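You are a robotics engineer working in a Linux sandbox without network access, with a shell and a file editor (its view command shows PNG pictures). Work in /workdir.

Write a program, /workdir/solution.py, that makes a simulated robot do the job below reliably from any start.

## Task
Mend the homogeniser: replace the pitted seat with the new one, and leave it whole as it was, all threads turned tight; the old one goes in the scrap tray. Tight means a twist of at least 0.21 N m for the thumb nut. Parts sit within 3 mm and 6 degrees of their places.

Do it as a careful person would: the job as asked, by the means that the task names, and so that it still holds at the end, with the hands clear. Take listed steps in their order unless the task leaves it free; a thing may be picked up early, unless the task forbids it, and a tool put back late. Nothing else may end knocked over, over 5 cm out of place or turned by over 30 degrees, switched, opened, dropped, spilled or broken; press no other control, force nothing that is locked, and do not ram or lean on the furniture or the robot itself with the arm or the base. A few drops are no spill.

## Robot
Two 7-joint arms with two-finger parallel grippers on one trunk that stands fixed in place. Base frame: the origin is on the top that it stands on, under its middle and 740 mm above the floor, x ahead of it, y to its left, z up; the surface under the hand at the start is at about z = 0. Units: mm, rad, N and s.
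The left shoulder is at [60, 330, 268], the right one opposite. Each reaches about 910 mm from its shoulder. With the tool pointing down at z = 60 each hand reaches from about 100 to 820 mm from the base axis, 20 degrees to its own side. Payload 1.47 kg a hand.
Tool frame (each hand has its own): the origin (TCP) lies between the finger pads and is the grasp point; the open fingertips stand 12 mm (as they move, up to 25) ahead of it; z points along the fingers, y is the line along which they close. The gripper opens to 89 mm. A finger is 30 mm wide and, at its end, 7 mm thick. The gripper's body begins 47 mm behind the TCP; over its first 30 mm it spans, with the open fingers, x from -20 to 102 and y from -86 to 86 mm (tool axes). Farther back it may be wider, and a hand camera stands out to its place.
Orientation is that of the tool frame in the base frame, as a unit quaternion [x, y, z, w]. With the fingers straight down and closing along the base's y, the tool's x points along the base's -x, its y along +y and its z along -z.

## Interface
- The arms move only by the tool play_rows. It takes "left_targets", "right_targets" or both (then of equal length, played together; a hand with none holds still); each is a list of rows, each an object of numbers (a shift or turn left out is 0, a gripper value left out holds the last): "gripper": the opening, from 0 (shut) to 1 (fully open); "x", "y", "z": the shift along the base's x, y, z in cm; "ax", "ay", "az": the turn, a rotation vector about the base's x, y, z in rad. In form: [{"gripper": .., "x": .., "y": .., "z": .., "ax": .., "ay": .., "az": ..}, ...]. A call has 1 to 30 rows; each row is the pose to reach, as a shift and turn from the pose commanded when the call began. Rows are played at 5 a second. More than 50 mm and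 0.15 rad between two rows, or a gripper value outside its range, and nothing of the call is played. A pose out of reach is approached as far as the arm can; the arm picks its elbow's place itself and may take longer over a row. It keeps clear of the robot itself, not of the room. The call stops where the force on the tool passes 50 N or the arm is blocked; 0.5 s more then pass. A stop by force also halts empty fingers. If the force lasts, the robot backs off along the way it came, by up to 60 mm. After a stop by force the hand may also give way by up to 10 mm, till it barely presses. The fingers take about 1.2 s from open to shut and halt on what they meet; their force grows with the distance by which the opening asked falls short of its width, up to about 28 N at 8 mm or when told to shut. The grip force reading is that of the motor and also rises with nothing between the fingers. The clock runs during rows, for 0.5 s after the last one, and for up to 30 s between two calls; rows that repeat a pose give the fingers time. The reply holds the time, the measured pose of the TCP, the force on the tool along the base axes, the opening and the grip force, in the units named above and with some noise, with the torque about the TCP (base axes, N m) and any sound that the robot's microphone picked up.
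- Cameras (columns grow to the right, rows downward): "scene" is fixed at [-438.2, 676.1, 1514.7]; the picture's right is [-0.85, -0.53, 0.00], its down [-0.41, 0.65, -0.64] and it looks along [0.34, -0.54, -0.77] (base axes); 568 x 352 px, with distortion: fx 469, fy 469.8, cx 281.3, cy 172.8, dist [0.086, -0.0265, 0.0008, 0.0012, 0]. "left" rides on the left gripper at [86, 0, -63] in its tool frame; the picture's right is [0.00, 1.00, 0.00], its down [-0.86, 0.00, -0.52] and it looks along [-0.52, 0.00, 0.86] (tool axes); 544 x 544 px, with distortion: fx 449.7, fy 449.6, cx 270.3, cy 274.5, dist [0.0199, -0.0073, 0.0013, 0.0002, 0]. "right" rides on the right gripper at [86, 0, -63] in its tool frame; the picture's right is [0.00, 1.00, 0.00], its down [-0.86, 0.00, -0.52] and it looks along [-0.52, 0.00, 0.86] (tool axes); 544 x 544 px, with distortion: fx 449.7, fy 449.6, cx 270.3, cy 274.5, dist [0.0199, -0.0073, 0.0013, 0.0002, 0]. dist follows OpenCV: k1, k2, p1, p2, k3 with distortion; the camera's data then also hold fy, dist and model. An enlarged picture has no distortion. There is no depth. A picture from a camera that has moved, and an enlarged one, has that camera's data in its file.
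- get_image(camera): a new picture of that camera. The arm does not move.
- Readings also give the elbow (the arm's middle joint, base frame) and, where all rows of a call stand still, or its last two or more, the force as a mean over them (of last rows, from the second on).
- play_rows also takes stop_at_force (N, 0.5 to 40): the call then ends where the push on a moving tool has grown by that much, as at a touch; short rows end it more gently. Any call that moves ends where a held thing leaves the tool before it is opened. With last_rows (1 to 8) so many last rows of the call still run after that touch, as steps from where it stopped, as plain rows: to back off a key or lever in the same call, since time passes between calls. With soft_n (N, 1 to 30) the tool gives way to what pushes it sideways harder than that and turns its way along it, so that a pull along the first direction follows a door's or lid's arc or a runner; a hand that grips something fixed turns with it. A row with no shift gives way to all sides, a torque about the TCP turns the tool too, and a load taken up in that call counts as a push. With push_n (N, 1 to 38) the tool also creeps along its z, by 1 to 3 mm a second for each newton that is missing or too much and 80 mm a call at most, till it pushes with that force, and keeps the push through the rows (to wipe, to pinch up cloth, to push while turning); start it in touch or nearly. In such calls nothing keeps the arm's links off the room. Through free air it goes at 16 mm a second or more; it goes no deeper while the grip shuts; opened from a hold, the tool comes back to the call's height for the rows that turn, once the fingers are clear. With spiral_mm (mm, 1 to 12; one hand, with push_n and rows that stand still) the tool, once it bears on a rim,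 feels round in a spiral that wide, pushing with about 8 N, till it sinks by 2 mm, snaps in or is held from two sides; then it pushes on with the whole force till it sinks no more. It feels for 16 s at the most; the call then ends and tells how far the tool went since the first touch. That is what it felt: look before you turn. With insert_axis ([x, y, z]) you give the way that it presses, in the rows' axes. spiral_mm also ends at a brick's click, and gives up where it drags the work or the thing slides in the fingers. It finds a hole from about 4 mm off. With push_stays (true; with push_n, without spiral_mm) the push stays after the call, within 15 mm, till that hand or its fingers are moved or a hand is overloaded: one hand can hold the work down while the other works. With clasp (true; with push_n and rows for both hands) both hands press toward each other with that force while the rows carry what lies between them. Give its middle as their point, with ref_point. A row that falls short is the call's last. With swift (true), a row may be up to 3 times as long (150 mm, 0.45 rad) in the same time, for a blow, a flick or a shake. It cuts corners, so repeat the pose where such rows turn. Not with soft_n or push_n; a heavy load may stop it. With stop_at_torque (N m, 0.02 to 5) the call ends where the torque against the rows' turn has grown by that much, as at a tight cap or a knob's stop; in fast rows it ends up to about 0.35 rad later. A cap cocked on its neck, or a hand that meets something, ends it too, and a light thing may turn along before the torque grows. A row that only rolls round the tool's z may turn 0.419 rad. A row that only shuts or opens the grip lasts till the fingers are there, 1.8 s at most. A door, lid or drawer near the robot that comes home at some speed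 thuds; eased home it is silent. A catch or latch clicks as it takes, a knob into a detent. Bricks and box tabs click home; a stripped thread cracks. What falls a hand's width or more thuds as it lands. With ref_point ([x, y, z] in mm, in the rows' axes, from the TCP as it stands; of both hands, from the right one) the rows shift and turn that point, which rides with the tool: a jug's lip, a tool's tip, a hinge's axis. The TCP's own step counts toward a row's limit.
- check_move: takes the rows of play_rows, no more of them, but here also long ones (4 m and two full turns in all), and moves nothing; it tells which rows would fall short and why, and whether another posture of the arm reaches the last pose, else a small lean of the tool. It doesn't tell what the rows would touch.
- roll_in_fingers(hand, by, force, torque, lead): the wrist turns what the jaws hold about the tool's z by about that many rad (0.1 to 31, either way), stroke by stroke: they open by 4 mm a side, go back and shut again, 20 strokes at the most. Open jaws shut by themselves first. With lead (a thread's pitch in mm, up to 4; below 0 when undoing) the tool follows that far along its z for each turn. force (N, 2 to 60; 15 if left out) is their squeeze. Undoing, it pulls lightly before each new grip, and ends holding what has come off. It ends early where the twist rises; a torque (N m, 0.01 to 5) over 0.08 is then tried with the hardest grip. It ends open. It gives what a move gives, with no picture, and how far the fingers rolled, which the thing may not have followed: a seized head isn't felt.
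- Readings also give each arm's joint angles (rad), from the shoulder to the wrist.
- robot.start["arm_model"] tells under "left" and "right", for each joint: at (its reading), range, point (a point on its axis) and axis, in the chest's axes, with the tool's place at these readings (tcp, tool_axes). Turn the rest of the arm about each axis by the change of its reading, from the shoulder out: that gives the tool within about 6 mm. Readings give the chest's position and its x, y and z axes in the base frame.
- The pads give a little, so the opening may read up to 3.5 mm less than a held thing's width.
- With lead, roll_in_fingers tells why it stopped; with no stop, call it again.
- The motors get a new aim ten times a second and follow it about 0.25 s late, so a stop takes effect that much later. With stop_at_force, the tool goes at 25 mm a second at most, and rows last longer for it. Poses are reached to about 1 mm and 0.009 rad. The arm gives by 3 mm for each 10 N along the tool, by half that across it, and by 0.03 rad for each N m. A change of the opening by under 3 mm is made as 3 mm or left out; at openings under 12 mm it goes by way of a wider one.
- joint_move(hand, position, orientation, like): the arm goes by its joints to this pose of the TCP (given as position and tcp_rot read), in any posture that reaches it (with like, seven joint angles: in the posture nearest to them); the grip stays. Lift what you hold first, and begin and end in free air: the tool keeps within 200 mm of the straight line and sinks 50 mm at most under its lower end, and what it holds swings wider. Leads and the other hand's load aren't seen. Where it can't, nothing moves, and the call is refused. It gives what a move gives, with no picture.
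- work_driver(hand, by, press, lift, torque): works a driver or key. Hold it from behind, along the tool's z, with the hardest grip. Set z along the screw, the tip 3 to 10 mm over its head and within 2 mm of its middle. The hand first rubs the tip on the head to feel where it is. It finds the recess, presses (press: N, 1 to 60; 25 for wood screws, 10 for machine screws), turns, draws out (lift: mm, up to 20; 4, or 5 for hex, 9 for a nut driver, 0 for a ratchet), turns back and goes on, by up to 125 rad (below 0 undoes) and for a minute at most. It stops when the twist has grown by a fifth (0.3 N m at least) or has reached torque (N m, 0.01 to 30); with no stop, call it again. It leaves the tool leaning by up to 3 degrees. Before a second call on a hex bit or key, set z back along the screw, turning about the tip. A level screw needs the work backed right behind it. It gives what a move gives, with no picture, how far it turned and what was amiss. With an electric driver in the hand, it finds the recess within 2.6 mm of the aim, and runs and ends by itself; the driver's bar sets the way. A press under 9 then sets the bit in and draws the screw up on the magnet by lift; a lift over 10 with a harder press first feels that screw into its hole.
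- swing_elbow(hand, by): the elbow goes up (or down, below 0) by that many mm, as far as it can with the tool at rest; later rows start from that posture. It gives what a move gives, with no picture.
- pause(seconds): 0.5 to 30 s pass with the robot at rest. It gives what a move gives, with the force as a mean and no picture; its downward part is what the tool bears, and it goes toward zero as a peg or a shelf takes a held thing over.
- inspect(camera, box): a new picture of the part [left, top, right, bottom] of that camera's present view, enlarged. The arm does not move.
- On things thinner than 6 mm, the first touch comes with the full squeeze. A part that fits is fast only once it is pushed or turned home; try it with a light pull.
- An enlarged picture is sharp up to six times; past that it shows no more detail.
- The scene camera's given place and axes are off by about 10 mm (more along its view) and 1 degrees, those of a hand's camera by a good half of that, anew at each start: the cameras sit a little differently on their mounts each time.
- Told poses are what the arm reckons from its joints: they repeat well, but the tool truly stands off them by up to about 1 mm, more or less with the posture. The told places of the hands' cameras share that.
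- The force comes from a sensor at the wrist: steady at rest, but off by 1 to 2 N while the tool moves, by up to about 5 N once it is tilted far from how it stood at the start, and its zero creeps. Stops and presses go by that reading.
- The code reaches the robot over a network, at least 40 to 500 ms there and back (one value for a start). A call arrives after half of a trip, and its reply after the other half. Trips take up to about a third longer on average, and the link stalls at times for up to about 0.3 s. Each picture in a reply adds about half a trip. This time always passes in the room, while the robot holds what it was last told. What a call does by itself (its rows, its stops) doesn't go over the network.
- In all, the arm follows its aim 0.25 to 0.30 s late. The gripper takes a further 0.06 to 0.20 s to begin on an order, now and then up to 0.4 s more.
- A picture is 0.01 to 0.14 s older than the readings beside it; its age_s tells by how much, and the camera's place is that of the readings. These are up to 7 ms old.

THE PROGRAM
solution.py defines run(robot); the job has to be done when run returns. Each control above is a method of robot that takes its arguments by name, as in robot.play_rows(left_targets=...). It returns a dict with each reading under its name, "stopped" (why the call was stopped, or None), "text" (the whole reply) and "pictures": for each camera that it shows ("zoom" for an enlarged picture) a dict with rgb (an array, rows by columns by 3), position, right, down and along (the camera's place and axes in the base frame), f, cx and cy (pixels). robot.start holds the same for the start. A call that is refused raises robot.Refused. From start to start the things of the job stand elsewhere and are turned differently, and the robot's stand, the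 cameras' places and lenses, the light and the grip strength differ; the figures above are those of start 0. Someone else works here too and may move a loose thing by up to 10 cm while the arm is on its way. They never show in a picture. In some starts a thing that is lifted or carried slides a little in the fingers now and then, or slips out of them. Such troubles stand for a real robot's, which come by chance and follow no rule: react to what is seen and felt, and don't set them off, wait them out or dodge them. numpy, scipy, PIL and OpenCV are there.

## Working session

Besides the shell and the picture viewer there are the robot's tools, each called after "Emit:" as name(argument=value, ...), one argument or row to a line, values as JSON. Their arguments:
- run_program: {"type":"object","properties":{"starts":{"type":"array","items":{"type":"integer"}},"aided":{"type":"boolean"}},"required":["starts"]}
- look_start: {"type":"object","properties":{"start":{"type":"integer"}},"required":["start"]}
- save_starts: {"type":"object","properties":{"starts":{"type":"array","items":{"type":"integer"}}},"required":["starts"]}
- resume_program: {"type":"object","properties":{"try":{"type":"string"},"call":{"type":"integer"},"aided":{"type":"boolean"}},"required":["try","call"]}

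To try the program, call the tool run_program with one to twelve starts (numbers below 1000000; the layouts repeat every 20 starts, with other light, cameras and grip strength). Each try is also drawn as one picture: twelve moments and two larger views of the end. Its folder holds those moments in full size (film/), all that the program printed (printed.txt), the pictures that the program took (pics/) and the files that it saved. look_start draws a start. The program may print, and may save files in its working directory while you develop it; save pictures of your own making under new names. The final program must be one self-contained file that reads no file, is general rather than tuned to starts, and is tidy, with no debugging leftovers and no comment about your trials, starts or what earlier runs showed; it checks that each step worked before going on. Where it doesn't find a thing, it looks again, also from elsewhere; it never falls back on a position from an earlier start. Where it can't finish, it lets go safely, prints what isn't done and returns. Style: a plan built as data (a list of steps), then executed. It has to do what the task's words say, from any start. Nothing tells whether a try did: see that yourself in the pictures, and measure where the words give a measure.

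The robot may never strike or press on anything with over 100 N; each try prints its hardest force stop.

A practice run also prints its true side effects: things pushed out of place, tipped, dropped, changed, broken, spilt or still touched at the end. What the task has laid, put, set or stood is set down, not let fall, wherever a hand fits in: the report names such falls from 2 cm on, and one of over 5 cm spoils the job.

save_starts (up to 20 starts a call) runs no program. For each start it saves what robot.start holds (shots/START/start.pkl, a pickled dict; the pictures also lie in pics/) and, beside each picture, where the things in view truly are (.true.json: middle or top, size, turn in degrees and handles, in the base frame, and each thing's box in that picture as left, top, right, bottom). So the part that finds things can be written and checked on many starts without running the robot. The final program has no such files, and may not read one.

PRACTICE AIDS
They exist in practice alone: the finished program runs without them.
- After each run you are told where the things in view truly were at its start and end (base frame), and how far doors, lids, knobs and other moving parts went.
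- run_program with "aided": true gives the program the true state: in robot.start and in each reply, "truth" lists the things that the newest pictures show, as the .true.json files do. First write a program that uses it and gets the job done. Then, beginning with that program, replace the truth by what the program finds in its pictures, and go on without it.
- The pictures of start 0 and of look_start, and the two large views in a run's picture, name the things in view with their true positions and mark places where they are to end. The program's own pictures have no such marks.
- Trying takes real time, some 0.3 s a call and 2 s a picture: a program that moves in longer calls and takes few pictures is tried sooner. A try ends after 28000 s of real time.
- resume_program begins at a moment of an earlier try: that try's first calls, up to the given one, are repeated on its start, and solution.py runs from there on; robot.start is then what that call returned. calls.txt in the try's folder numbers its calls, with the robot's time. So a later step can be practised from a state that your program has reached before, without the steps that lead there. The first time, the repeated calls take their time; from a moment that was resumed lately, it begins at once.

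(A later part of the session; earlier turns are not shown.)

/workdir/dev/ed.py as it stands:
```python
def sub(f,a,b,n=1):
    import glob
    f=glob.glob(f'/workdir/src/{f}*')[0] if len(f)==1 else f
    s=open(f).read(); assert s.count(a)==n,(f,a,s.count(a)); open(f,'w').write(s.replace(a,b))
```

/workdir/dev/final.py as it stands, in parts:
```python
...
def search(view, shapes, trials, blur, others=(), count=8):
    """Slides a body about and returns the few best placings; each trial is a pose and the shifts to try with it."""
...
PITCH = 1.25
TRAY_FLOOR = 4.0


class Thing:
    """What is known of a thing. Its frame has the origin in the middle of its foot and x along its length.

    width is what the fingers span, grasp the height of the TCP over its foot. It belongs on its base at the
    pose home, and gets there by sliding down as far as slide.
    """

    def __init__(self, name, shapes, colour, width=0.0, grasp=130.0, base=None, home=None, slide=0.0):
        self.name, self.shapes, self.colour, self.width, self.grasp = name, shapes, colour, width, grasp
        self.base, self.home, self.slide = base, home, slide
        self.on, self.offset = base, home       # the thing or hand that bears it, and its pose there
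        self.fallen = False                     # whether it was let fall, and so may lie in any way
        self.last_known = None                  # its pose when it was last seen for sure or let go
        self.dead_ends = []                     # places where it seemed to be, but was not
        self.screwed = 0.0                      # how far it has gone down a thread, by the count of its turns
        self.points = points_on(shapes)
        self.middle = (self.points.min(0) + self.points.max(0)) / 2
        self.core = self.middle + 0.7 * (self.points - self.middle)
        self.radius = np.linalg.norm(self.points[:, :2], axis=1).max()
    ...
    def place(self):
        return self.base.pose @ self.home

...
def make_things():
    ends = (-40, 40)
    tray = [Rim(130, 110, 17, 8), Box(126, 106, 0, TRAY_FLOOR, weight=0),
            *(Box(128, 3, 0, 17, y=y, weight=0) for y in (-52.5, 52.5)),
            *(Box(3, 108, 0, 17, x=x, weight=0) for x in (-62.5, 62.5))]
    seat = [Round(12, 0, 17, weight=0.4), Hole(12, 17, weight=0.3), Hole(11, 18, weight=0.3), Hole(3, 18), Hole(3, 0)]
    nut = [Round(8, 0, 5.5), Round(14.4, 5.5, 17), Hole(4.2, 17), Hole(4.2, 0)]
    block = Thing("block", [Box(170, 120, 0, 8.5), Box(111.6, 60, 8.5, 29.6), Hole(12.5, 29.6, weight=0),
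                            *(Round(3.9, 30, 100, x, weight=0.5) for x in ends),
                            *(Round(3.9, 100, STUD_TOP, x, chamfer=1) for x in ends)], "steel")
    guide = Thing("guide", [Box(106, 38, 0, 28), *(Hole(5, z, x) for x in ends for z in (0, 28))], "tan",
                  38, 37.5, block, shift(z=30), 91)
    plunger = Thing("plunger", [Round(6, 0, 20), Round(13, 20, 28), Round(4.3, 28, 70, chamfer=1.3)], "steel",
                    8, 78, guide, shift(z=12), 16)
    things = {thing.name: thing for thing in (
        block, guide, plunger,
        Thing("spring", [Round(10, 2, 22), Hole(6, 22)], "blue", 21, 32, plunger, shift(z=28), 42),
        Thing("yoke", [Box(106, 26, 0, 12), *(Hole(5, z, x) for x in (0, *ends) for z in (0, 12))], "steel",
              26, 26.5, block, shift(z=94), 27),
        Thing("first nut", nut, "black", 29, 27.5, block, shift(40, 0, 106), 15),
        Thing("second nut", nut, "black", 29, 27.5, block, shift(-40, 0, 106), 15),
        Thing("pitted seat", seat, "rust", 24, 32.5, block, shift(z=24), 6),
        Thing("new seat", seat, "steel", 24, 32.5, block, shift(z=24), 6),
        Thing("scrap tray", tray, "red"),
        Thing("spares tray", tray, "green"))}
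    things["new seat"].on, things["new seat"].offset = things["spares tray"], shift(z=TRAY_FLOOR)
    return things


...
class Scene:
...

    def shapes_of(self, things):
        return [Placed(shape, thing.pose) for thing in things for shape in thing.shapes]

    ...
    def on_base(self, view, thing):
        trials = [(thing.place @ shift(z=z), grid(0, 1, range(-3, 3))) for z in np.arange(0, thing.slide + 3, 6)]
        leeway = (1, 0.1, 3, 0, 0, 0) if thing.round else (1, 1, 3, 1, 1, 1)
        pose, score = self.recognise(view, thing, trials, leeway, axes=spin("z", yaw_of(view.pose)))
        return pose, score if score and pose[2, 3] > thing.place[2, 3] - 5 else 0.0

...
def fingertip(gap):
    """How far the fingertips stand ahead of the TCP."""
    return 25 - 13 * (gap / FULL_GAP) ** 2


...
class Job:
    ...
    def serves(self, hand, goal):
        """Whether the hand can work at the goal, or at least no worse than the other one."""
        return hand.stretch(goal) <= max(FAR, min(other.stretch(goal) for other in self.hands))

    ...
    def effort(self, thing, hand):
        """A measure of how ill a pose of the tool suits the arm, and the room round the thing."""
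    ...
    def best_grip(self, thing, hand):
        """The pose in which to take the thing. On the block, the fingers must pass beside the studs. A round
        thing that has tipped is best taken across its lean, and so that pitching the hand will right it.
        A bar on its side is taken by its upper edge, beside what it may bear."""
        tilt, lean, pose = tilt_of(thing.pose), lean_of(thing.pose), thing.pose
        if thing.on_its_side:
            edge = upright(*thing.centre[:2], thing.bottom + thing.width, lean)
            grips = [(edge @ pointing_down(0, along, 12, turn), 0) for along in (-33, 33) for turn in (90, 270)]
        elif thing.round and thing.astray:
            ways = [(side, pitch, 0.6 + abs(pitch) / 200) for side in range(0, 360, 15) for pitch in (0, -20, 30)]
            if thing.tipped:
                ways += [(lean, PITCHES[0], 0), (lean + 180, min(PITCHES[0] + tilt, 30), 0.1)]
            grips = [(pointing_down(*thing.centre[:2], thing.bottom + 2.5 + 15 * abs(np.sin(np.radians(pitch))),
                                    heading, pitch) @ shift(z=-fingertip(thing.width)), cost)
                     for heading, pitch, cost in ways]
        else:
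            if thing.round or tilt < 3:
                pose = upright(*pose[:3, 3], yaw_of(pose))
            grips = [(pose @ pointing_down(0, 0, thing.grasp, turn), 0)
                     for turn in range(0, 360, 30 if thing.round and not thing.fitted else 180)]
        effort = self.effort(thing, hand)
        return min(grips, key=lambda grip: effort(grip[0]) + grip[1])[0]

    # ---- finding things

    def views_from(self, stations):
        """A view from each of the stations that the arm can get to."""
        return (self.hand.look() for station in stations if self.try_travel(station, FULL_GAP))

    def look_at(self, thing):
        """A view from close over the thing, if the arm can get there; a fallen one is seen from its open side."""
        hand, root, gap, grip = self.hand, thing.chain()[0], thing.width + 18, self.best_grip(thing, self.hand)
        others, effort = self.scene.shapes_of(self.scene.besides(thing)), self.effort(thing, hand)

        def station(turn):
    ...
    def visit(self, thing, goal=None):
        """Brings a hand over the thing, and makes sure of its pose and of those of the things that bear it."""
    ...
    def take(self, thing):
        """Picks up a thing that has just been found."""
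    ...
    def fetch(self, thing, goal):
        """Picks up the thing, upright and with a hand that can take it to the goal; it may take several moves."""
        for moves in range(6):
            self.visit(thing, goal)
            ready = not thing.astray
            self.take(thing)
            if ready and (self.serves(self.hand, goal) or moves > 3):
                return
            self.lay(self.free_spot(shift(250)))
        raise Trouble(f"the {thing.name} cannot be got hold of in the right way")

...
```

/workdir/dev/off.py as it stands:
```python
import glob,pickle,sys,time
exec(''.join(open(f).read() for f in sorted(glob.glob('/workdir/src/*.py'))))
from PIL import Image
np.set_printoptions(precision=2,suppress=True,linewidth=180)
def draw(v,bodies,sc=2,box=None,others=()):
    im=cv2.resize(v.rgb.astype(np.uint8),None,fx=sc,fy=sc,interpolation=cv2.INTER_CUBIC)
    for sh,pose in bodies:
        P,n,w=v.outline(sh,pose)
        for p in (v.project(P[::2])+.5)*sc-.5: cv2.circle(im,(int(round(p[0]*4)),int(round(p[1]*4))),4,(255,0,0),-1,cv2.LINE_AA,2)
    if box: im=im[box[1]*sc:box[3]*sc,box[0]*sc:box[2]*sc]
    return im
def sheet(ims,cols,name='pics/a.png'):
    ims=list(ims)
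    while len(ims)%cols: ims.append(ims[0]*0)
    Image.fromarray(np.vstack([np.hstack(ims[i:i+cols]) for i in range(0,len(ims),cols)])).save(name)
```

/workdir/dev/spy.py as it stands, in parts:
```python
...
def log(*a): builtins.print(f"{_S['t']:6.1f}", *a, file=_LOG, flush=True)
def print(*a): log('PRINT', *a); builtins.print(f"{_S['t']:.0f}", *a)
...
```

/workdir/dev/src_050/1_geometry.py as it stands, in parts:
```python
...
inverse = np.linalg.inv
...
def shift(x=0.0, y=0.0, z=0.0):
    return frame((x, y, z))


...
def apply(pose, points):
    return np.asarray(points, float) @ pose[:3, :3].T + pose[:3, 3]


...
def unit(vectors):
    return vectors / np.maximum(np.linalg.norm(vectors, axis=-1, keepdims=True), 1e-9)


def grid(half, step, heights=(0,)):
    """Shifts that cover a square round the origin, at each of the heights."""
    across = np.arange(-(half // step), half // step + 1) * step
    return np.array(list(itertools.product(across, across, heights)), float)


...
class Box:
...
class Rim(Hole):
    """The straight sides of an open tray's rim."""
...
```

```bash
cd /workdir; grep -n "STEP\|PRINT" runs/055_start94/log.txt | head -60; awk '/STEP fit new seat/{f=1} f' runs/055_start94/log.txt | cut -c1-170 | head -130
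```

```text
2:   0.0 STEP survey cpu 0
30:  48.3 STEP calibrate left cpu 52
48: 107.7 STEP calibrate right cpu 59
68: 151.0 STEP unscrew first nut cpu 66
151: 317.0 STEP unscrew second nut cpu 68
224: 452.8 STEP take_off yoke cpu 70
245: 481.0 STEP take_off guide cpu 72
276: 524.5 STEP scrap pitted seat cpu 76
305: 586.0 STEP fit new seat cpu 79
317: 609.7 PRINT fit new seat: the new seat slipped out of the fingers
318: 609.7 STEP free_hand cpu 80
322: 614.4 STEP fit new seat cpu 80
335: 628.1 PRINT fit new seat: the fingers met something on their way to the new seat
336: 628.1 STEP free_hand cpu 82
341: 634.0 STEP fit new seat cpu 82
352: 658.7 PRINT fit new seat: the new seat slipped out of the fingers
353: 658.7 STEP free_hand cpu 83
357: 661.4 STEP fit new seat cpu 83
373: 701.9 PRINT fit new seat: the fingers met something on their way to the new seat
374: 701.9 STEP free_hand cpu 104
379: 707.5 STEP fit new seat cpu 104
386: 716.5 PRINT fit new seat: the fingers met something on their way to the new seat
387: 716.5 STEP free_hand cpu 104
392: 722.1 STEP fit new seat cpu 104
403: 747.0 PRINT fit new seat: the fingers met something on their way to the new seat
404: 747.0 STEP free_hand cpu 114
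409: 752.8 STEP fit new seat cpu 114
419: 773.9 PRINT fit new seat: the fingers met something on their way to the new seat
420: 773.9 STEP free_hand cpu 125
425: 779.4 STEP fit new seat cpu 125
435: 800.3 PRINT fit new seat: the fingers met something on their way to the new seat
436: 800.3 STEP free_hand cpu 136
441: 806.4 STEP fit new seat cpu 136
452: 829.8 PRINT fit new seat: the fingers met something on their way to the new seat
453: 829.8 STEP free_hand cpu 145
458: 835.6 STEP fit new seat cpu 145
466: 852.9 PRINT fit new seat: the fingers met something on their way to the new seat
467: 852.9 STEP free_hand cpu 146
473: 866.9 PRINT Not done: fit new seat; fit guide; fit plunger; fit spring; fit yoke; fit second nut; fit first nut
 586.0 STEP fit new seat cpu 79
 591.8   #284 r play18 [329.9,-620.2,400.3] h0 F[-0.2,-0.5,-0.5] Tz-0.02 g41.5 J[-26,-15,-17,103,-4,91,-43]  
 596.3   #286 l play17 [332.7,445.8,189.8] h34 F[-0.1,-0.1,0.8] Tz0.0 g41.5 J[-12,-33,-10,153,-6,60,17]  
 596.3   look 32
 596.3     see spares tray 0.89 (340.9,449.8,-0.0 y-85.5 t0.0) err [-0.1 -0.2 -0.5] true yaw -86.0 tilt 0 
 596.3     see new seat 0.84 (332.8,449.3,4.0 y-85.5 t0.0) err [-0.2  0.3 -0. ] true yaw -86.0 tilt 0 
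 598.6   #289 l play1 [332.6,449.1,189.8] h34 F[-0.1,-0.1,1.1] Tz0.0 g41.5 J[-12,-33,-11,153,-6,60,16]  
 600.6   #290 l play6 [332.1,449.5,55.9] h34 F[0.1,-0.1,1.2] Tz0.0 g41.5 J[-12,-13,-14,164,-6,29,14]  
 603.0   #291 l play8 [332.7,448.7,36.9] h34 F[0.2,-0.2,1.0] Tz0.01 g41.5 J[-11,-8,-14,164,-4,24,13]  
 604.6   #292 l play1 [332.7,448.7,36.9] h34 F[0.3,-0.3,1.0] Tz0.01 g23.6 J[-11,-8,-14,164,-4,24,13]  
 606.6   #293 l play6 [332.7,449.4,62.7] h34 F[0.0,-0.3,0.3] Tz0.01 g23.6 J[-12,-14,-13,163,-6,31,14]  
 609.7   #295 l play30 [369.8,416.6,74.5] h3 F[-0.2,-0.3,0.9] Tz0.0 g0.0 J[-3,-12,-13,158,-5,33,-9] stopped in row 10 (left hand): the held thing left the tool; the comma
 609.7 PRINT fit new seat: the new seat slipped out of the fingers
 609.7 STEP free_hand cpu 80
 611.6   #296 l play1 [369.8,416.7,74.6] h3 F[-0.2,0.0,1.0] Tz0.0 g40.0 J[-3,-12,-13,158,-5,33,-9]  
 614.4   #297 l play10 [369.9,416.7,189.8] h3 F[0.1,-0.1,0.8] Tz0.0 g40.0 J[-4,-28,-11,149,-6,58,-8]  
 614.4    state at call 297
 614.4 STEP fit new seat cpu 80
 616.4   #299 l play3 [370.2,417.1,129.8] h3 F[-0.3,-0.1,1.2] Tz0.01 g42.8 J[-4,-21,-12,155,-6,46,-9]  
 616.4   look 33
 616.4     see new seat 0.75 (329.6,495.6,4.0 y3.0 t0.0) err [-0.4 -0.4  0. ] true yaw -111.0 tilt 0 
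 616.4     see new seat 0.00   
 620.6   #302 l play10 [341.2,449.6,189.5] h33 F[-0.1,-0.2,1.1] Tz0.01 g42.8 J[-13,-31,-9,152,-5,59,14]  
 620.6   look 34
 620.6     see spares tray 0.87 (342.1,450.0,0.0 y-85.5 t0.0) err [ 1.1 -0.  -0.5] true yaw -86.0 tilt 0 
 620.6     see new seat 0.75 (330.7,496.0,4.0 y2.9 t0.0) err [0.7 0.  0. ] true yaw -111.0 tilt 0 
 620.6     see new seat 0.00   
 623.6   #305 l play3 [330.7,496.8,189.1] h33 F[0.0,0.0,1.0] Tz0.02 g42.8 J[-16,-28,-15,150,-8,58,8]  
 625.8   #306 l play6 [329.7,497.0,55.4] h33 F[0.0,-0.1,1.1] Tz0.01 g42.8 J[-15,-9,-18,160,-5,29,5]  
 628.1   #307 l play8 [331.0,496.8,42.0] h33 F[-0.1,-0.6,2.4] Tz0.01 g42.8 J[-14,-6,-18,160,-4,25,4] stopped in row 8 (left hand): the force on the tool changed by as muc
 628.1 PRINT fit new seat: the fingers met something on their way to the new seat
 628.1 STEP free_hand cpu 82
 629.5   #308 l play1 [330.9,496.8,41.9] h33 F[-0.2,-0.2,0.9] Tz0.01 g54.9 J[-14,-6,-18,160,-4,25,3]  
 630.5   #309 l play1 [330.5,496.0,41.9] h33 F[0.0,0.0,0.9] Tz0.01 g54.9 J[-14,-6,-18,160,-4,25,4]  
 634.0   #310 l play13 [330.2,496.5,190.1] h33 F[-0.1,0.0,0.9] Tz0.01 g54.9 J[-17,-29,-14,150,-8,59,8]  
 634.0    state at call 310
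 634.0 STEP fit new seat cpu 82
 636.8   #312 l play8 [342.0,450.5,189.9] h3 F[0.1,-0.1,1.1] Tz0.01 g41.9 J[-8,-31,-14,151,-9,59,-13]  
 636.8   look 35
 636.8     see spares tray 0.85 (342.3,450.3,0.0 y-85.5 t0.0) err [ 1.3  0.3 -0.5] true yaw -86.0 tilt 0 
 636.8     see new seat 0.79 (330.4,496.3,4.0 y3.0 t0.0) err [0.4 0.3 0. ] true yaw -111.0 tilt 0 
 639.3   #315 l play3 [330.4,496.8,189.8] h3 F[0.0,0.1,0.9] Tz0.01 g41.9 J[-11,-30,-20,149,-11,59,-19]  
 641.3   #316 l play6 [329.8,496.3,55.6] h3 F[0.0,0.0,0.9] Tz0.01 g41.9 J[-8,-9,-25,160,-8,29,-23]  
 643.7   #317 l play8 [330.0,496.5,36.4] h3 F[-0.1,0.1,1.0] Tz0.01 g41.9 J[-8,-5,-25,160,-5,24,-25]  
 649.5   #318 l play1 [329.8,496.4,36.6] h3 F[-0.1,-0.2,1.4] Tz0.01 g26.4 J[-7,-5,-25,160,-5,24,-25]  
 651.5   #319 l play6 [329.9,496.8,61.9] h3 F[-0.2,0.0,-0.5] Tz0.01 g26.4 J[-9,-11,-24,160,-9,30,-23]  
 658.7   #321 l play30 [381.1,248.6,178.3] h-65 F[-0.1,0.0,0.8] Tz0.0 g0.0 J[18,-24,-3,149,-2,55,-50]  
 658.7 PRINT fit new seat: the new seat slipped out of the fingers
 658.7 STEP free_hand cpu 83
 660.4   #322 l play1 [380.9,248.7,178.3] h-65 F[-0.2,0.0,0.8] Tz0.0 g40.0 J[18,-24,-3,149,-2,55,-50]  
 661.4   #323 l play1 [380.5,248.9,189.9] h-65 F[0.0,-0.1,0.8] Tz0.0 g40.0 J[18,-25,-3,148,-2,57,-50]  
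 661.4    state at call 323
 661.4 STEP fit new seat cpu 83
 666.6   #325 l play19 [381.3,248.6,130.5] h-6 F[0.3,-0.2,1.4] Tz0.0 g42.8 J[8,-19,6,153,3,45,6]  
 666.6   look 36
 666.6     see new seat 0.37 (406.1,353.1,-0.0 y-65.4 t0.0) err [-0.9  7.1 -8. ] true yaw -42.0 tilt 19 
 666.6     see new seat 0.49 (406.2,342.4,12.0 y-87.4 t90.0) err [-2.5  5.3 -5. ] true yaw -42.0 tilt 19 
 666.6     see new seat 0.43 (414.7,166.3,33.0 y-164.5 t59.1) err [   0.8 -183.1   20.6] true yaw -42.0 tilt 19 
 666.6     see new seat 0.15 (361.1,215.6,20.6 y-65.1 t0.0) err [ -45.9 -130.4   12.6] true yaw -42.0 tilt 19 
 684.2   #328 l play24 [404.9,351.9,130.3] h71 F[-0.4,-0.4,0.9] Tz0.01 g42.8 J[-11,-16,8,151,3,45,65]  
 684.2   look 37
 684.2     see new seat 0.49 (408.8,344.6,0.0 y-87.4 t0.0) err [ 1.8 -1.4 -8. ] true yaw -42.0 tilt 19 
 684.2     see new seat 0.42 (413.0,339.8,12.0 y161.5 t90.0) err [-2.6 -3.4 -5. ] true yaw -42.0 tilt 19 
 684.2     see new seat 0.47 (391.8,262.4,16.2 y-171.0 t58.9) err [-22.  -87.2   3.9] true yaw -42.0 tilt 19 
 684.2     see new seat 0.21 (361.5,214.2,28.8 y-65.1 t0.0) err [ -45.5 -131.8   20.8] true yaw -42.0 tilt 19 
 698.7   #331 l play18 [408.4,345.2,129.8] h3 F[-0.1,0.4,0.9] Tz0.01 g42.8 J[-2,-15,-1,150,0,45,0]  
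 700.3   #332 l play4 [409.2,344.8,51.6] h3 F[-0.2,0.1,1.0] Tz0.01 g42.8 J[-2,-2,-1,153,0,29,0]  
 701.9   #333 l play8 [409.5,345.1,49.5] h3 F[-0.1,1.0,2.6] Tz0.0 g42.8 J[-2,-1,-1,153,0,28,0] stopped in row 4 (left hand): the force on the tool changed by as much as w
 701.9 PRINT fit new seat: the fingers met something on their way to the new seat
 701.9 STEP free_hand cpu 104
 703.3   #334 l play1 [408.9,344.3,49.3] h3 F[-0.3,0.0,1.5] Tz0.0 g54.9 J[-2,-2,-1,154,0,28,0]  
 704.3   #335 l play1 [409.0,344.4,49.3] h3 F[-0.3,0.0,1.3] Tz0.0 g54.9 J[-2,-2,-1,154,0,28,0]  
 707.5   #336 l play12 [408.2,345.0,190.2] h3 F[-0.1,0.3,1.2] Tz0.0 g54.9 J[-2,-21,-1,144,0,57,0]  
 707.5    state at call 336
 707.5 STEP fit new seat cpu 104
 710.8   #338 l play10 [408.1,344.8,129.9] h-28 F[-0.5,-0.1,0.8] Tz0.01 g41.5 J[3,-15,-6,150,-2,45,-28]  
 710.8   look 38
 710.8     see new seat 0.46 (408.5,344.6,0.0 y-87.4 t0.0) err [-0.5  3.6 -8. ] true yaw -45.0 tilt 20 
 712.9   #341 l play1 [407.8,344.8,129.8] h-28 F[-0.2,0.2,0.8] Tz0.01 g41.5 J[3,-15,-6,150,-2,45,-28]  
 714.5   #342 l play4 [408.4,345.0,51.8] h-28 F[-0.1,0.1,1.2] Tz0.01 g41.5 J[3,-2,-6,154,0,29,-30]  
 716.5   #343 l play8 [408.6,344.9,42.0] h-28 F[-0.3,0.5,1.8] Tz0.01 g41.9 J[3,0,-6,154,0,27,-30] stopped in row 6 (left hand): the force on the tool changed by as much a
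 716.5 PRINT fit new seat: the fingers met something on their way to the new seat
 716.5 STEP free_hand cpu 104
 717.7   #344 l play1 [408.7,344.9,42.2] h-28 F[0.0,0.6,1.7] Tz0.0 g53.6 J[3,0,-6,154,0,27,-30]  
 718.8   #345 l play1 [408.7,344.9,42.2] h-28 F[0.1,0.9,1.9] Tz0.0 g53.6 J[3,0,-6,154,0,27,-30]  
 722.1   #346 l play13 [407.9,344.9,190.7] h-28 F[-0.3,0.4,0.9] Tz0.01 g53.9 J[3,-21,-5,144,-2,57,-28]  
 722.1    state at call 346
 722.1 STEP fit new seat cpu 104
 726.8   #348 l play17 [408.1,345.0,130.8] h32 F[-0.3,0.1,1.1] Tz0.0 g41.9 J[-6,-15,4,150,2,45,29]  
 726.8   look 39
 726.8     see new seat 0.41 (408.8,340.7,0.0 y-87.4 t0.0) err [-0.2 -0.3 -8. ] true yaw -45.0 tilt 20 
 726.8     see new seat 0.41 (408.7,340.7,0.0 y-87.4 t0.0) err [-0.3 -0.3 -8. ] true yaw -45.0 tilt 20 
 726.8     see new seat 0.55 (403.2,343.4,12.0 y22.1 t90.0) err [ 0.2 -4.3 -5. ] true yaw -45.0 tilt 20 
 726.8     see new seat 0.32 (354.1,300.1,20.5 y-51.6 t82.6) err [-49.8 -48.2   4.7] true yaw -45.0 tilt 20 
 726.8     see new seat 0.00   
 743.2   #351 l play26 [414.6,330.6,129.6] h-48 F[-0.8,-0.2,1.3] Tz-0.03 g47.7 J[3,-2,4,135,-14,63,-33]  
 744.6   #352 l play3 [413.8,330.8,58.9] h-48 F[-0.6,0.0,1.7] Tz-0.02 g47.7 J[3,7,4,139,-17,51,-29]  
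 747.0   #353 l play12 [414.3,331.1,45.8] h-48 F[-0.9,0.2,2.2] Tz-0.03 g48.0 J[3,9,4,139,-18,49,-28] stopped in row 8 (left hand): the force on the tool changed by as muc
 747.0 PRINT fit new seat: the fingers met something on their way to the new seat
 747.0 STEP free_hand cpu 114
 748.4   #354 l play1 [414.4,331.0,45.9] h-48 F[-0.6,0.0,1.9] Tz-0.02 g60.1 J[3,9,4,139,-18,49,-28]  
 749.4   #355 l play1 [414.4,331.0,45.9] h-48 F[-0.5,0.0,1.8] Tz-0.01 g60.1 J[3,9,4,139,-18,49,-28]  
 752.8   #356 l play13 [413.9,330.8,189.8] h-48 F[-0.5,0.0,1.2] Tz-0.01 g60.1 J[3,-8,4,131,-13,73,-36]  
 752.8    state at call 356
 752.8 STEP fit new seat cpu 114
 759.1   #358 l play23 [408.2,337.4,129.8] h30 F[-0.7,0.4,0.8] Tz0.0 g41.9 J[-6,-15,5,150,2,45,27]  
 759.1   look 40
 759.1     see new seat 0.35 (408.4,341.4,0.0 y22.1 t0.0) err [-0.6  0.4 -8. ] true yaw -45.0 tilt 20 
 759.1     see new seat 0.52 (403.2,344.1,12.0 y82.6 t90.0) err [-0.  -3.8 -5. ] true yaw -45.0 tilt 20 
 759.1     see new seat 0.37 (364.8,308.9,20.5 y121.9 t90.6) err [-39.2 -39.6   3.4] true yaw -45.0 tilt 20 
 759.1     see new seat 0.00   
 770.6   #361 l play1 [408.8,337.9,130.1] h30 F[-0.2,0.3,1.1] Tz0.0 g48.0 J[-6,-15,5,150,2,45,27]  
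 772.2   #362 l play3 [407.8,337.3,56.7] h30 F[-0.1,0.3,1.1] Tz0.0 g48.0 J[-6,-3,5,154,1,30,28]  
 773.9   #363 l play13 [409.3,337.9,52.6] h30 F[0.5,0.8,1.8] Tz0.02 g48.0 J[-6,-2,5,154,1,29,28] stopped in row 5 (left hand): the force on the tool changed by as much as
 773.9 PRINT fit new seat: the fingers met something on their way to the new seat
 773.9 STEP free_hand cpu 125
 775.1   #364 l play1 [408.7,337.3,52.7] h30 F[-0.2,0.3,1.0] Tz0.0 g59.5 J[-6,-2,5,154,1,29,28]  
 776.1   #365 l play1 [408.9,337.4,52.8] h30 F[-0.2,0.2,1.0] Tz0.0 g59.5 J[-6,-2,5,154,1,29,28]  
 779.4   #366 l play12 [408.2,337.8,190.3] h30 F[-0.2,0.6,0.9] Tz0.0 g59.5 J[-6,-21,4,144,2,57,27]  
 779.4    state at call 366
 779.4 STEP fit new seat cpu 125
 782.9   #368 l play10 [409.0,337.4,130.5] h60 F[-0.4,0.2,1.0] Tz0.01 g41.5 J[-10,-15,9,150,4,45,56]  
 782.9   look 41
 782.9     see new seat 0.44 (410.4,338.8,0.0 y82.5 t0.0) err [ 0.4 -1.2 -8. ] true yaw -46.0 tilt 20 
 782.9     see new seat 0.48 (403.6,339.0,12.0 y-16.1 t90.0) err [ 1.8 -4.6 -5. ] true yaw -46.0 tilt 20 
 782.9     see new seat 0.47 (390.0,266.3,16.2 y-158.8 t57.4) err [-26.7 -77.2   4.1] true yaw -46.0 tilt 20 
 782.9     see new seat 0.17 (361.1,214.3,27.8 y-65.1 t0.0) err [ -48.9 -125.7   19.8] true yaw -46.0 tilt 20 
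 796.2   #371 l play1 [411.3,335.5,129.5] h60 F[-0.2,0.4,1.2] Tz0.01 g47.7 J[-10,-14,9,150,4,45,56]  
 797.7   #372 l play3 [411.1,335.5,56.7] h60 F[-0.2,0.2,1.4] Tz0.0 g47.7 J[-11,-3,10,153,1,29,58]  
 800.3   #373 l play13 [412.2,334.9,42.1] h60 F[-0.4,0.4,1.2] Tz0.0 g48.0 J[-11,0,10,153,0,26,59] stopped in row 9 (left hand): the force on the tool changed by as much a
```

```bash
cd /workdir; cat dev/show.py | head -40; ls runs/055_start94/pics | tail -30; python3 dev/show.py 055_start94 3 1 36r 37r 38r 39r 40r 41r
```

```text
# show.py RUN cols scale idx...   draws the fits of each look
exec(open('/workdir/dev/off.py').read())
def load(run): return pickle.load(open(f'/workdir/runs/{run}/log.pkl','rb'))
def view_of(e): return View(e['pic'],e['cam'],[Placed(b,e['tool']) for b in fingers(e['gap'])],e['white'])
if __name__=='__main__':
    L=load(sys.argv[1]); T=make_things(); ims=[]; sc=float(sys.argv[3])
    for i in sys.argv[4:]:
        raw=i.endswith('r'); i=int(i.rstrip('r')); e=L[i]; v=view_of(e)
        im=draw(v,[] if raw else [(T[n].shapes,p) for n,p,s in e['fits'] if p is not None],2)
        im=cv2.resize(im,None,fx=sc/2,fy=sc/2,interpolation=cv2.INTER_AREA)
        cv2.putText(im,f"{i} {e['tag']} "+' '.join(f'{s:.2f}' for n,p,s in e['fits'][:4]),(4,14),0,0.5,(255,255,0),1); ims.append(im)
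    sheet(ims,int(sys.argv[2]))
def crop(run,i,half=60,sc=4,name=None,raw=False,T=make_things()):
    e=load(run)[i]; v=view_of(e); F=[f for f in e['fits'] if f[1] is not None and (name is None or f[0]==name)]; n,p,s=F[0] if name else F[-1]
    c=np.clip(v.project(apply(p,T[n].middle)),half,544-half).astype(int)
    im=draw(v,[] if raw else [(T[n].shapes,p)],sc,(c[0]-half,c[1]-half,c[0]+half,c[1]+half)).copy()
    cv2.putText(im,f"{run[4:]} {i} {n} {s:.2f}",(4,14),0,0.5,(255,255,0),1); return im
305_right.json
305_right.png
316_right.json
316_right.png
324_right.json
324_right.png
329_left.json
329_left.png
343_left.json
343_left.png
346_left.json
346_left.png
356_left.json
356_left.png
370_left.json
370_left.png
374_left.json
374_left.png
384_left.json
384_left.png
395_left.json
395_left.png
405_left.json
405_left.png
416_left.json
416_left.png
428_left.json
428_left.png
439_left.json
439_left.png
```

View /workdir/pics/a.png

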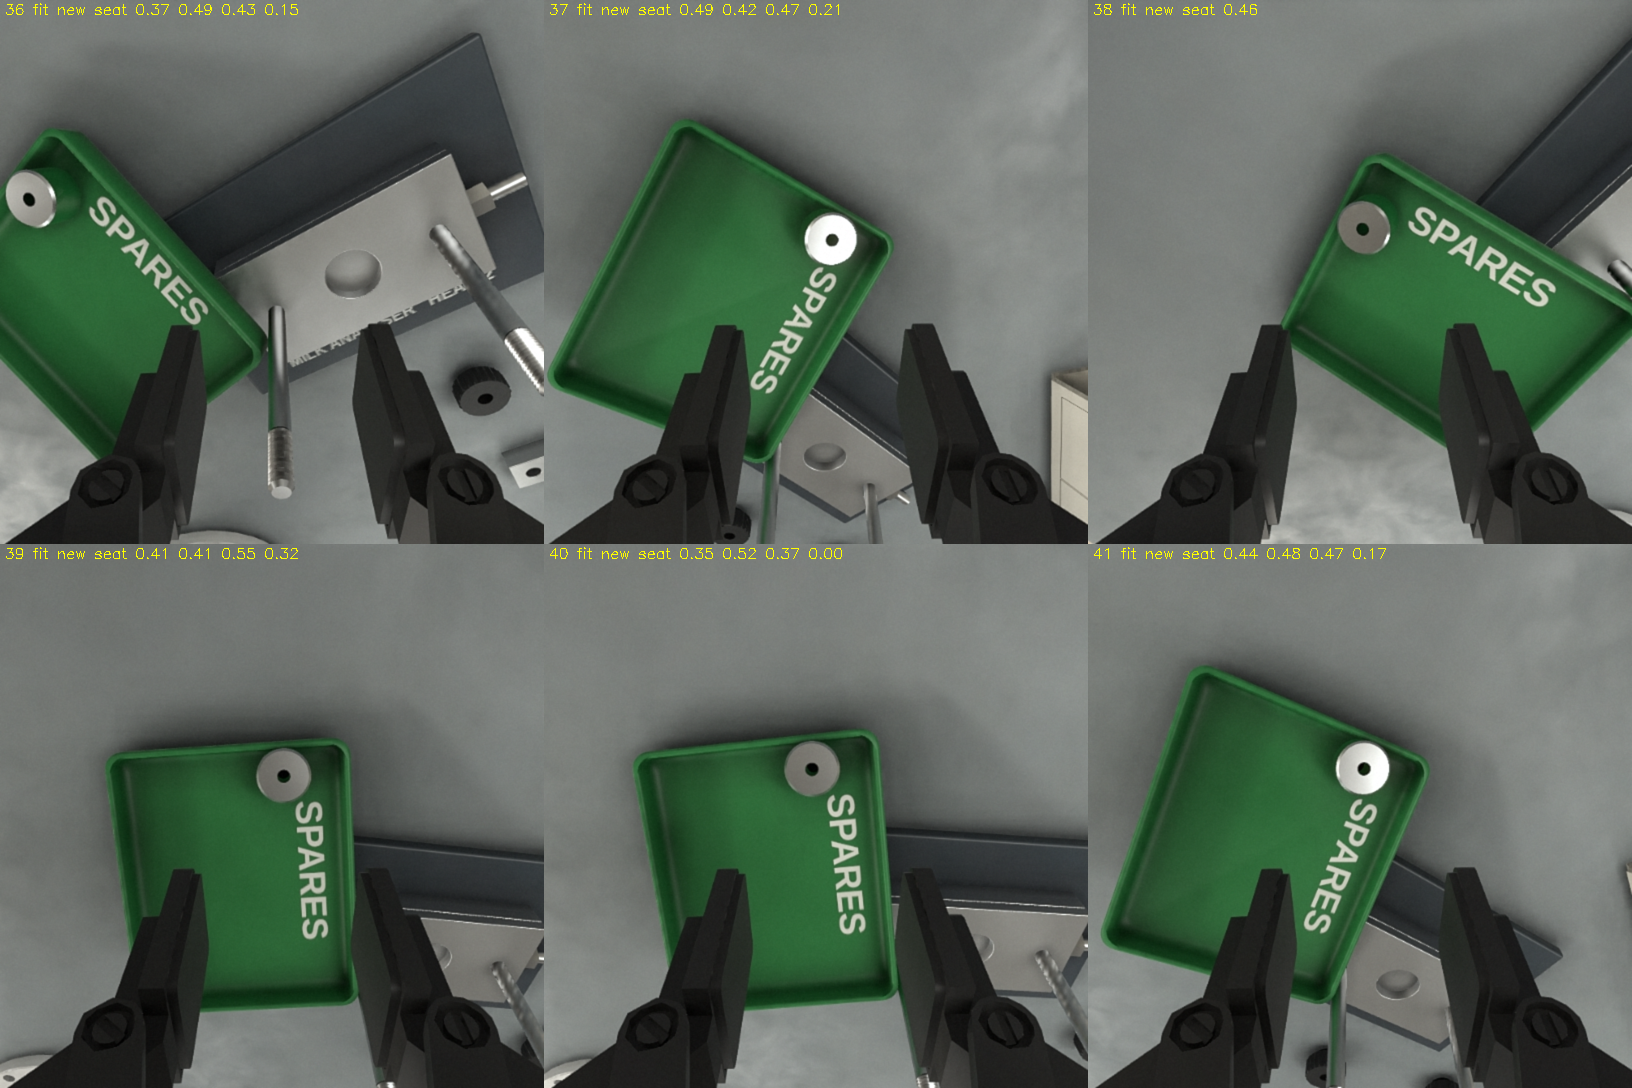

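```bash
cd /workdir; cat src/5_hand.py; grep -n "def fingertip" -A45 src/*.py | grep -v "^src/5_hand" | head -70; grep -n "def grid" -A8 src/1_geometry.py
```

```text
# ------------------------------------------------------------------------------------------------ hands

FULL_GAP = 88.8


def fingertip(gap):
    """How far the fingertips stand ahead of the TCP."""
    return 25 - 13 * (gap / FULL_GAP) ** 2


def fingers(gap):
    """The fingers as boxes in the tool's frame, widening towards the wrist."""
    return [Box(30, thick, -47, ahead, y=side * (gap + thick) / 2)
            for side in (-1, 1) for thick, ahead in ((8, fingertip(gap)), (15, 0), (28, -20))]


def hull(gap):
    """Points round the whole hand, in the tool's frame: fingers, body, camera with its bracket, and wrist."""
    body = [Box(44, gap + 84, -77, -47), Box(42, 50, -90, -47, x=81), Box(40, 50, -90, -67, x=40)]
    return np.vstack([points_on(fingers(gap) + body, 5),
                      points_on([Round(48, z - 20, z) for z in range(-80, -240, -40)], 12)])


class Hand:
    """One arm: its readings, the pose last commanded (aim), its camera and what it holds."""

    def __init__(self, robot, side):
        self.robot, self.side = robot, side
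        self.sign = 1 if side == "left" else -1
        self.shoulder = shift(60, 330 * self.sign)
        self.rest = pointing_down(330, 620 * self.sign, 400, 0)
        self.posture = [*robot.start[f"{side}_joint angles"][:6], 0.0]
        self.note(robot.start)
        self.aim = self.arrival = self.pose     # arrival is where its last journey through free air ended
        self.camera = inverse(self.pose) @ camera_pose(robot.start["pictures"][side])   # in the tool's frame
        self.white = None
        self.held, self.span = None, 0.0
        self.failures = []      # poses of the tool that this arm could not get to

    def note(self, reply):
        side = self.side
        self.pose = frame(reply[f"{side}_position"], Rotation.from_quat(reply[f"{side}_tcp_rot"]))
        self.gap = reply[f"{side}_finger_gap"]
        self.bend, self.wrist = np.degrees(reply[f"{side}_joint angles"][5:]) * (1, self.sign)

    def look(self):
        picture = self.robot.get_image(camera=self.side)["pictures"][self.side]
        view = View(picture, self.pose @ self.camera, [Placed(box, self.pose) for box in fingers(self.gap)], self.white)
        self.white = view.white
        return view

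    def bearing(self, pose):
        return np.degrees(np.arctan2(*(pose - self.shoulder)[1::-1, 3]))

    def winding(self, pose):
        """About how far the wrist is turned from the middle of its range in that pose."""
        return wrap(heading_of(pose) - self.bearing(pose))

    def turn_to(self, pose):
        """The turn about the vertical that leads to the pose without passing the wrist's limit."""
        now = self.wrist + wrap(self.winding(self.aim) - self.wrist)
        return self.winding(pose) - now + wrap(self.bearing(pose) - self.bearing(self.aim))

    def stretch(self, pose):
        """How awkward the pose is for this arm: near 0 where it is easy, over 1 where it is hardly in reach,
        too near to either shoulder, or so that the fingers point outward and the wrist hangs low."""
        distance, slant = apart(pose @ shift(z=-150), self.shoulder), pose[:2, 2]
        outward = max(0, slant @ unit((pose - self.shoulder)[:2, 3])) * np.linalg.norm(slant)
        near = (195 / max(distance, 1)) ** 8 + (205 / max(apart(pose, shift(20, -290 * self.sign)), 1)) ** 12
        return (distance / 690) ** 6 + distance / 4000 + near + (outward / 0.35) ** 4

    def strain(self, pose):
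        """The stretch, and more for a wrist near its limit or a camera near the other arm."""
        room = apart(pose @ shift(x=95), shift(60, -330 * self.sign))
        return self.stretch(pose) + (self.winding(pose) / 140) ** 4 + (110 / max(room, 1)) ** 8

    def rows(self, poses, gap=None):
        rows, turn = [], np.zeros(3)
        for pose in poses:
            step = step_between(self.aim, pose)
            turn = min(step[3:], step[3:] - 2 * np.pi * unit(step[3:]), key=lambda way: np.linalg.norm(way - turn))
            rows.append(dict(zip(("x", "y", "z", "ax", "ay", "az"), map(float, (*step[:3] / 10, *turn)))))
        if gap is not None:
            rows[0]["gripper"] = float(np.clip(gap / FULL_GAP, 0, 1))
        return {f"{self.side}_targets": rows}

    def can_play(self, poses):
        some = poses[::-(len(poses) // 30 + 1)][::-1]
        return "fall short" not in self.robot.check_move(**self.rows(some))["text"]

    def play(self, poses, gap=None, **guard):
        """Plays the poses as rows, and tells whether the guard (a stop at a force or torque) ended them."""
        for first in range(0, len(poses), 30):
            path = [self.aim] + poses[first:first + 30]
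            reply = self.robot.play_rows(**self.rows(path[1:], gap), **guard)
            self.note(reply)
            stop = reply["stopped"]
            if stop:
                path = [pose for start, end in zip(path, path[1:]) for pose in line(start, end, 0.5, 0.01)]
            self.aim = min(path if stop else path[-1:], key=self.miss)
            short = self.miss(self.aim) > 4 and "out of reach" in reply["text"]
            if self.miss(self.aim) > 4:
                self.aim = self.pose
            if self.held and ("left the tool" in (stop or "") or abs(self.gap - self.span) > 5):
                raise Trouble(f"the {self.let_go(fallen=True).name} slipped out of the fingers")
            if (stop or short) and not (stop and (guard or gap is not None)):
                self.failures.append(self.aim)
                raise Trouble(f"the {self.side} hand could not go on ({stop or 'out of reach'})")
            if stop:
                return True
        return False

    def miss(self, pose):
        return np.linalg.norm(step_between(pose, self.pose) * ([1] * 3 + [50] * 3))

    def move(self, pose, mm=25.0, gap=None, **guard):
        return self.play(line(self.aim, pose, mm), gap, **guard)

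    def move_to_height(self, z, mm=25.0, **guard):
        return self.move(at_height(self.aim, z), mm, **guard)

    def arrive(self, goal):
        """Ends a journey. An elbow that has swung aside uses up the wrist's range, and is brought back up.
        In free air the hand is where it was told to be, so any drift of the aim can be taken out."""
        if abs(wrap(self.wrist - self.winding(self.aim))) > 25:
            self.note(self.robot.swing_elbow(hand=self.side, by=300))
        if self.miss(self.aim) > 1.5:
            self.aim = self.pose
        self.arrival = goal

    def unflip(self):
        """Lifts a wrist that has bent the wrong way clear of things, and brings it back to its usual posture."""
        ways = (line(self.aim, at_height(self.aim, z), 25) for z in range(420, 180, -40))
        self.play(next(filter(self.can_play, ways), []))
        goal = pointing_down(*self.aim[:2, 3], 420, self.bearing(self.aim))
        self.note(self.robot.joint_move(hand=self.side, position=goal[:3, 3].tolist(), like=self.posture,
                                        orientation=Rotation.from_matrix(goal[:3, :3]).as_quat().tolist()))
        self.aim = self.pose

    def grip(self, gap):
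        """Sets the fingers; a jolt halts them, so they get a second order then."""
        if self.play([self.aim], gap):
            self.play([self.aim], gap)

    def seize(self, thing):
        """Takes note that the shut fingers hold the thing; they have centred it and turned it their way."""
        least, most = (-14, 8) if thing.fallen and thing.round else (-4, 2.5)
        if not least < self.gap - thing.width < most:
            thing.dead_ends += [thing.centre] * thing.fallen
            raise Trouble(f"the fingers missed the {thing.name}")
        local = inverse(self.pose) @ thing.pose @ shift(*thing.middle)
        lean = spin("y", np.degrees(np.arctan2(local[0, 2], local[2, 2])) if thing.round and thing.astray else 180)
        about = spin("z", 180 if thing.round or local[0, 0] > 0 else 0)
        thing.put(self.pose @ shift(local[0, 3], 0, local[2, 3]) @ lean @ about @ shift(*-thing.middle), self)
        self.held, self.span, thing.dead_ends = thing, self.gap, []

    def let_go(self, fallen=False):
        """Takes note that the thing has left the fingers: down onto its base if it was over it, else the bench."""
        thing, self.held = self.held, None
        thing.fallen, thing.last_known = thing.fallen or fallen, thing.pose
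        if apart(thing.pose, thing.place) < 5:
            thing.put(thing.place, thing.base)
        else:
            thing.put(upright(*thing.centre[:2], 0, yaw_of(thing.pose)))
        return thing

    def feel(self):
        """Feels round for the hole that the held thing has just missed, and follows it in."""
        self.note(self.robot.play_rows(**self.rows([self.aim]), push_n=8, spiral_mm=4))
        self.aim = self.pose

    def turn(self, degrees, **guard):
        """Turns the tool about the vertical and follows a thread as it does so; above 0 undoes."""
        end = shift(z=PITCH * degrees / 360) @ turned(self.aim, degrees)
        return self.play(line(self.aim, end, 10, 0.4), **guard)

    def roll(self, degrees, twist):
        """Screws what is between the fingers down with the hardest grip; tells whether it came to take the twist."""
        reply = self.robot.roll_in_fingers(hand=self.side, by=np.radians(degrees), force=60, torque=twist, lead=PITCH)
        self.note(reply)
        self.aim = self.pose
        return "rose to the torque asked for" in (reply["stopped"] or "")


96:def grid(half, step, heights=(0,)):
97-    """Shifts that cover a square round the origin, at each of the heights."""
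98-    across = np.arange(-(half // step), half // step + 1) * step
99-    return np.array(list(itertools.product(across, across, heights)), float)
100-
101-
102-# ------------------------------------------------------------------------------------------------ shapes
103-# A shape lists its edges as points with tangents, and tells which points it hides from an eye.
104-# Its weight says how much its edges count when a model is drawn onto a picture.
```

```bash
cd /workdir; cp -r src dev/src_055; python3 - <<'E'
import sys; sys.path.insert(0,'/workdir/dev')
from ed import sub
sub('3','''TRAY_FLOOR = 4.0
''','''TRAY_FLOOR, TRAY_RIM = 4.0, 17.0
''')
sub('3','''    pose home, and gets there by sliding down as far as slide.
    """

    def __init__(self, name, shapes, colour, width=0.0, grasp=130.0, base=None, home=None, slide=0.0):
        self.name, self.shapes, self.colour, self.width, self.grasp = name, shapes, colour, width, grasp
        self.base, self.home, self.slide = base, home, slide
''','''    pose home, and gets there by sliding down as far as slide; it hangs lower by sag if nothing is under it.
    """

    def __init__(self, name, shapes, colour, width=0.0, grasp=130.0, base=None, home=None, slide=0.0, sag=0.0):
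        self.name, self.shapes, self.colour, self.width, self.grasp = name, shapes, colour, width, grasp
        self.base, self.home, self.slide, self.sag = base, home, slide, sag
''')
sub('3','''    tray = [Rim(130, 110, 17, 8), Box(126, 106, 0, TRAY_FLOOR, weight=0),
            *(Box(128, 3, 0, 17, y=y, weight=0) for y in (-52.5, 52.5)),
            *(Box(3, 108, 0, 17, x=x, weight=0) for x in (-62.5, 62.5))]''','''    tray = [Rim(130, 110, TRAY_RIM, 8), Box(126, 106, 0, TRAY_FLOOR, weight=0),
            *(Box(128, 3, 0, TRAY_RIM, y=y, weight=0) for y in (-52.5, 52.5)),
            *(Box(3, 108, 0, TRAY_RIM, x=x, weight=0) for x in (-62.5, 62.5))]''')
sub('3','8, 78, guide, shift(z=12), 16)','8, 78, guide, shift(z=12), 16, sag=4)')
sub('4','''        trials = [(thing.place @ shift(z=z), grid(0, 1, range(-3, 3))) for z in np.arange(0, thing.slide + 3, 6)]
''','''        trials = [(thing.place @ shift(z=z), grid(0, 1, range(-3, 3)))
                  for z in np.arange(-thing.sag, thing.slide + 3, 6)]
''')
sub('4','pose[2, 3] > thing.place[2, 3] - 5 else 0.0','pose[2, 3] > thing.place[2, 3] - thing.sag - 5 else 0.0')
sub('4','''    def shapes_of(self, things):''','''    def below_rim(self, points):
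        """By how much the points would have to rise to be clear of the trays' walls."""
        across = [(np.abs(apply(inverse(tray.pose), points)[:, :2]) - (62.5, 52.5)).max(1) for tray in self.trays]
        return (TRAY_RIM + 1.5 - points[(np.abs(across) < 4.5).any(0), 2]).max(initial=0)

    def shapes_of(self, things):''')
sub('6','''        effort = self.effort(thing, hand)
        return min(grips, key=lambda grip: effort(grip[0]) + grip[1])[0]
''','''        effort = self.effort(thing, hand)
        return min(self.off_walls(thing, grips) if thing.round else grips, key=lambda grip: effort(grip[0]) + grip[1])[0]

    def off_walls(self, thing, grips):
        """The grips and their costs, shifted or else raised where the fingers would take a tray's wall, too."""
        tips = grid(1, 0.125) * (15, thing.width / 2 + 20, 0) + (0, 0, fingertip(thing.width))
        for grip, cost in grips:
            for aside in (0, -7, 7):
                tool = shift(*aside * unit(grip[:3, 0] * (1, 1, 0))) @ grip
                rise = self.scene.below_rim(apply(tool, tips))
                yield shift(z=rise) @ tool, cost + abs(aside) / 20 + rise / 4
                if not rise:
                    break
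''')
sub('6','''        """Picks up the thing, upright and with a hand that can take it to the goal; it may take several moves."""
        for moves in range(6):
            self.visit(thing, goal)
            ready = not thing.astray
            self.take(thing)
            if ready and (self.serves(self.hand, goal) or moves > 3):
                return''','''        """Picks the thing up, upright, in a full grip and with a hand that gets to the goal; it may take some moves."""
        for moves in range(6):
            self.visit(thing, goal)
            ready = not thing.astray
            self.take(thing)
            if ready and (thing.offset[2, 3] < thing.grasp + 5 and self.serves(self.hand, goal) or moves > 3):
                return''')
sub('5','''            thing.dead_ends += [thing.centre] * thing.fallen
            raise''','''            thing.dead_ends += [thing.centre] * thing.fallen
            self.failures.append(self.aim)
            raise''')
sub('5','# poses of the tool that this arm could not get to','# poses of the tool that this arm could not get to, or in which it missed a thing')
E
grep -n "def unit" -A4 src/1_geometry.py; grep -n "def shift" -A4 src/1_geometry.py; cat dev/t21.py; cat dev/resume.py; cat dev/cap.py
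python3 - <<'E'
import re,glob,collections
d=collections.defaultdict(list)
for f in glob.glob('/workdir/runs/05[45]_start*/log.txt'):
    g=None
    for l in open(f):
        m=re.search(r' g([\d.]+) J',l)
        if m: g=float(m[1])
        m=re.search(r'see ([a-z ]+) [\d.]+ .*HELD',l)
        if m: d[m[1]].append(g)
for k,v in d.items(): print(k,len(v),sorted(collections.Counter(round(x) for x in v).items()),min(v),max(v))
E
```

```text
92:def unit(vectors):
93-    return vectors / np.maximum(np.linalg.norm(vectors, axis=-1, keepdims=True), 1e-9)
94-
95-
96-def grid(half, step, heights=(0,)):
14:def shift(x=0.0, y=0.0, z=0.0):
15-    return frame((x, y, z))
16-
17-
18-def spin(axis, degrees):
exec(open('/workdir/dev/show.py').read().split("if __name__")[0])
class Fake:
    Refused=Exception
    def __init__(s):
        s.start=dict(pictures={h: dict(position=[0,0,0],right=[1,0,0],down=[0,1,0],along=[0,0,1]) for h in ('left','right')})
        for h in ('left','right'):
            for k,v in (('position',[0,0,0]),('tcp_rot',[0,0,0,1]),('finger_gap',0),('joint angles',[0]*7)): s.start[f'{h}_{k}']=v
    def check_move(s,**k): return dict(text='ok')
def job_at(run,look,call):
    L=load(run); step,st=pickle.load(open(f'runs/{run}/states.pkl','rb'))[call]; job=Job(Fake()); e=L[look]
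    job.bench.bare=np.unpackbits(st['bare'])[:job.bench.bare.size].reshape(job.bench.bare.shape)>0
    job.hand=next(h for h in job.hands if h.side==e['hand']); h=job.hand; h.pose=h.aim=e['tool']; h.gap=e['gap']
    for n,(o,p) in e['belief'].items():
        t=job.things[n]; t.put(p,h if o=='HAND' else None)
        if o=='HAND': h.held=t
    return job,e
def closest(job,poses):
    h=job.hand; body=np.vstack([hull(h.gap),apply(h.held.offset,h.held.points)]); g=job.bench.relief(job.scene.besides(h.held),0); worst=[]
    fine=[p for a,b in zip([h.aim]+poses,poses) for p in line(a,b,2,0.02)]
    return min(p[2,3]-job.bench.lowest(g,body,p) for p in fine)
if __name__=='__main__':
    job,e=job_at('054_start87',35,296); h=job.hand; goal=e['tool']; goal=pointing_down(336.2,-179,160.5,44.5)
    h.pose=h.aim=pointing_down(272.2,-110.6,62.4,44.5); h.wrist=-7*-1
    t=time.time(); w=job.way_to(goal); print(len(w),time.time()-t,'least gap',closest(job,w)); print(np.array([[*p[:3,3],heading_of(p)] for p in w]).round().T)
    job,e=job_at('054_start118',35,293); h=job.hand; g=job.bench.relief(job.scene.besides(h.held),0)
    for p in (e['tool'],shift(0.2,-25.2,8)@e['tool']): print(apply(inverse(p),[281,-22,79]),p[2,3]-job.bench.lowest(g,hull(24),p))
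    print(len(hull(24)))
# resume.py RUN CALL : builds solution.py that goes on from that state
import sys,pickle,zlib,base64,os
os.system('/workdir/dev/build.sh spy '+' '.join(sys.argv[3:]))
n=int(sys.argv[2]); step,st=pickle.load(open(f'/workdir/runs/{sys.argv[1]}/states.pkl','rb'))[n]
open('/workdir/solution.py','a').write(f"\n_RESUME = {base64.b64encode(zlib.compress(pickle.dumps((n,step,st))))!r}\n"); print(step)

del PLAN[15:]
def _cap(hand, *a, **k):
    if _S['t'] > 1750: raise RuntimeError('capped')
_wrap(Hand, 'look', before=_cap)
first nut 45 [(28, 14), (29, 17), (30, 14)] 27.5 30.0
second nut 45 [(28, 19), (29, 13), (30, 13)] 27.5 30.0
yoke 45 [(26, 45)] 25.9 26.1
guide 46 [(38, 46)] 37.8 38.1
pitted seat 23 [(24, 23)] 23.6 24.2
new seat 27 [(24, 27)] 23.5 24.2
```

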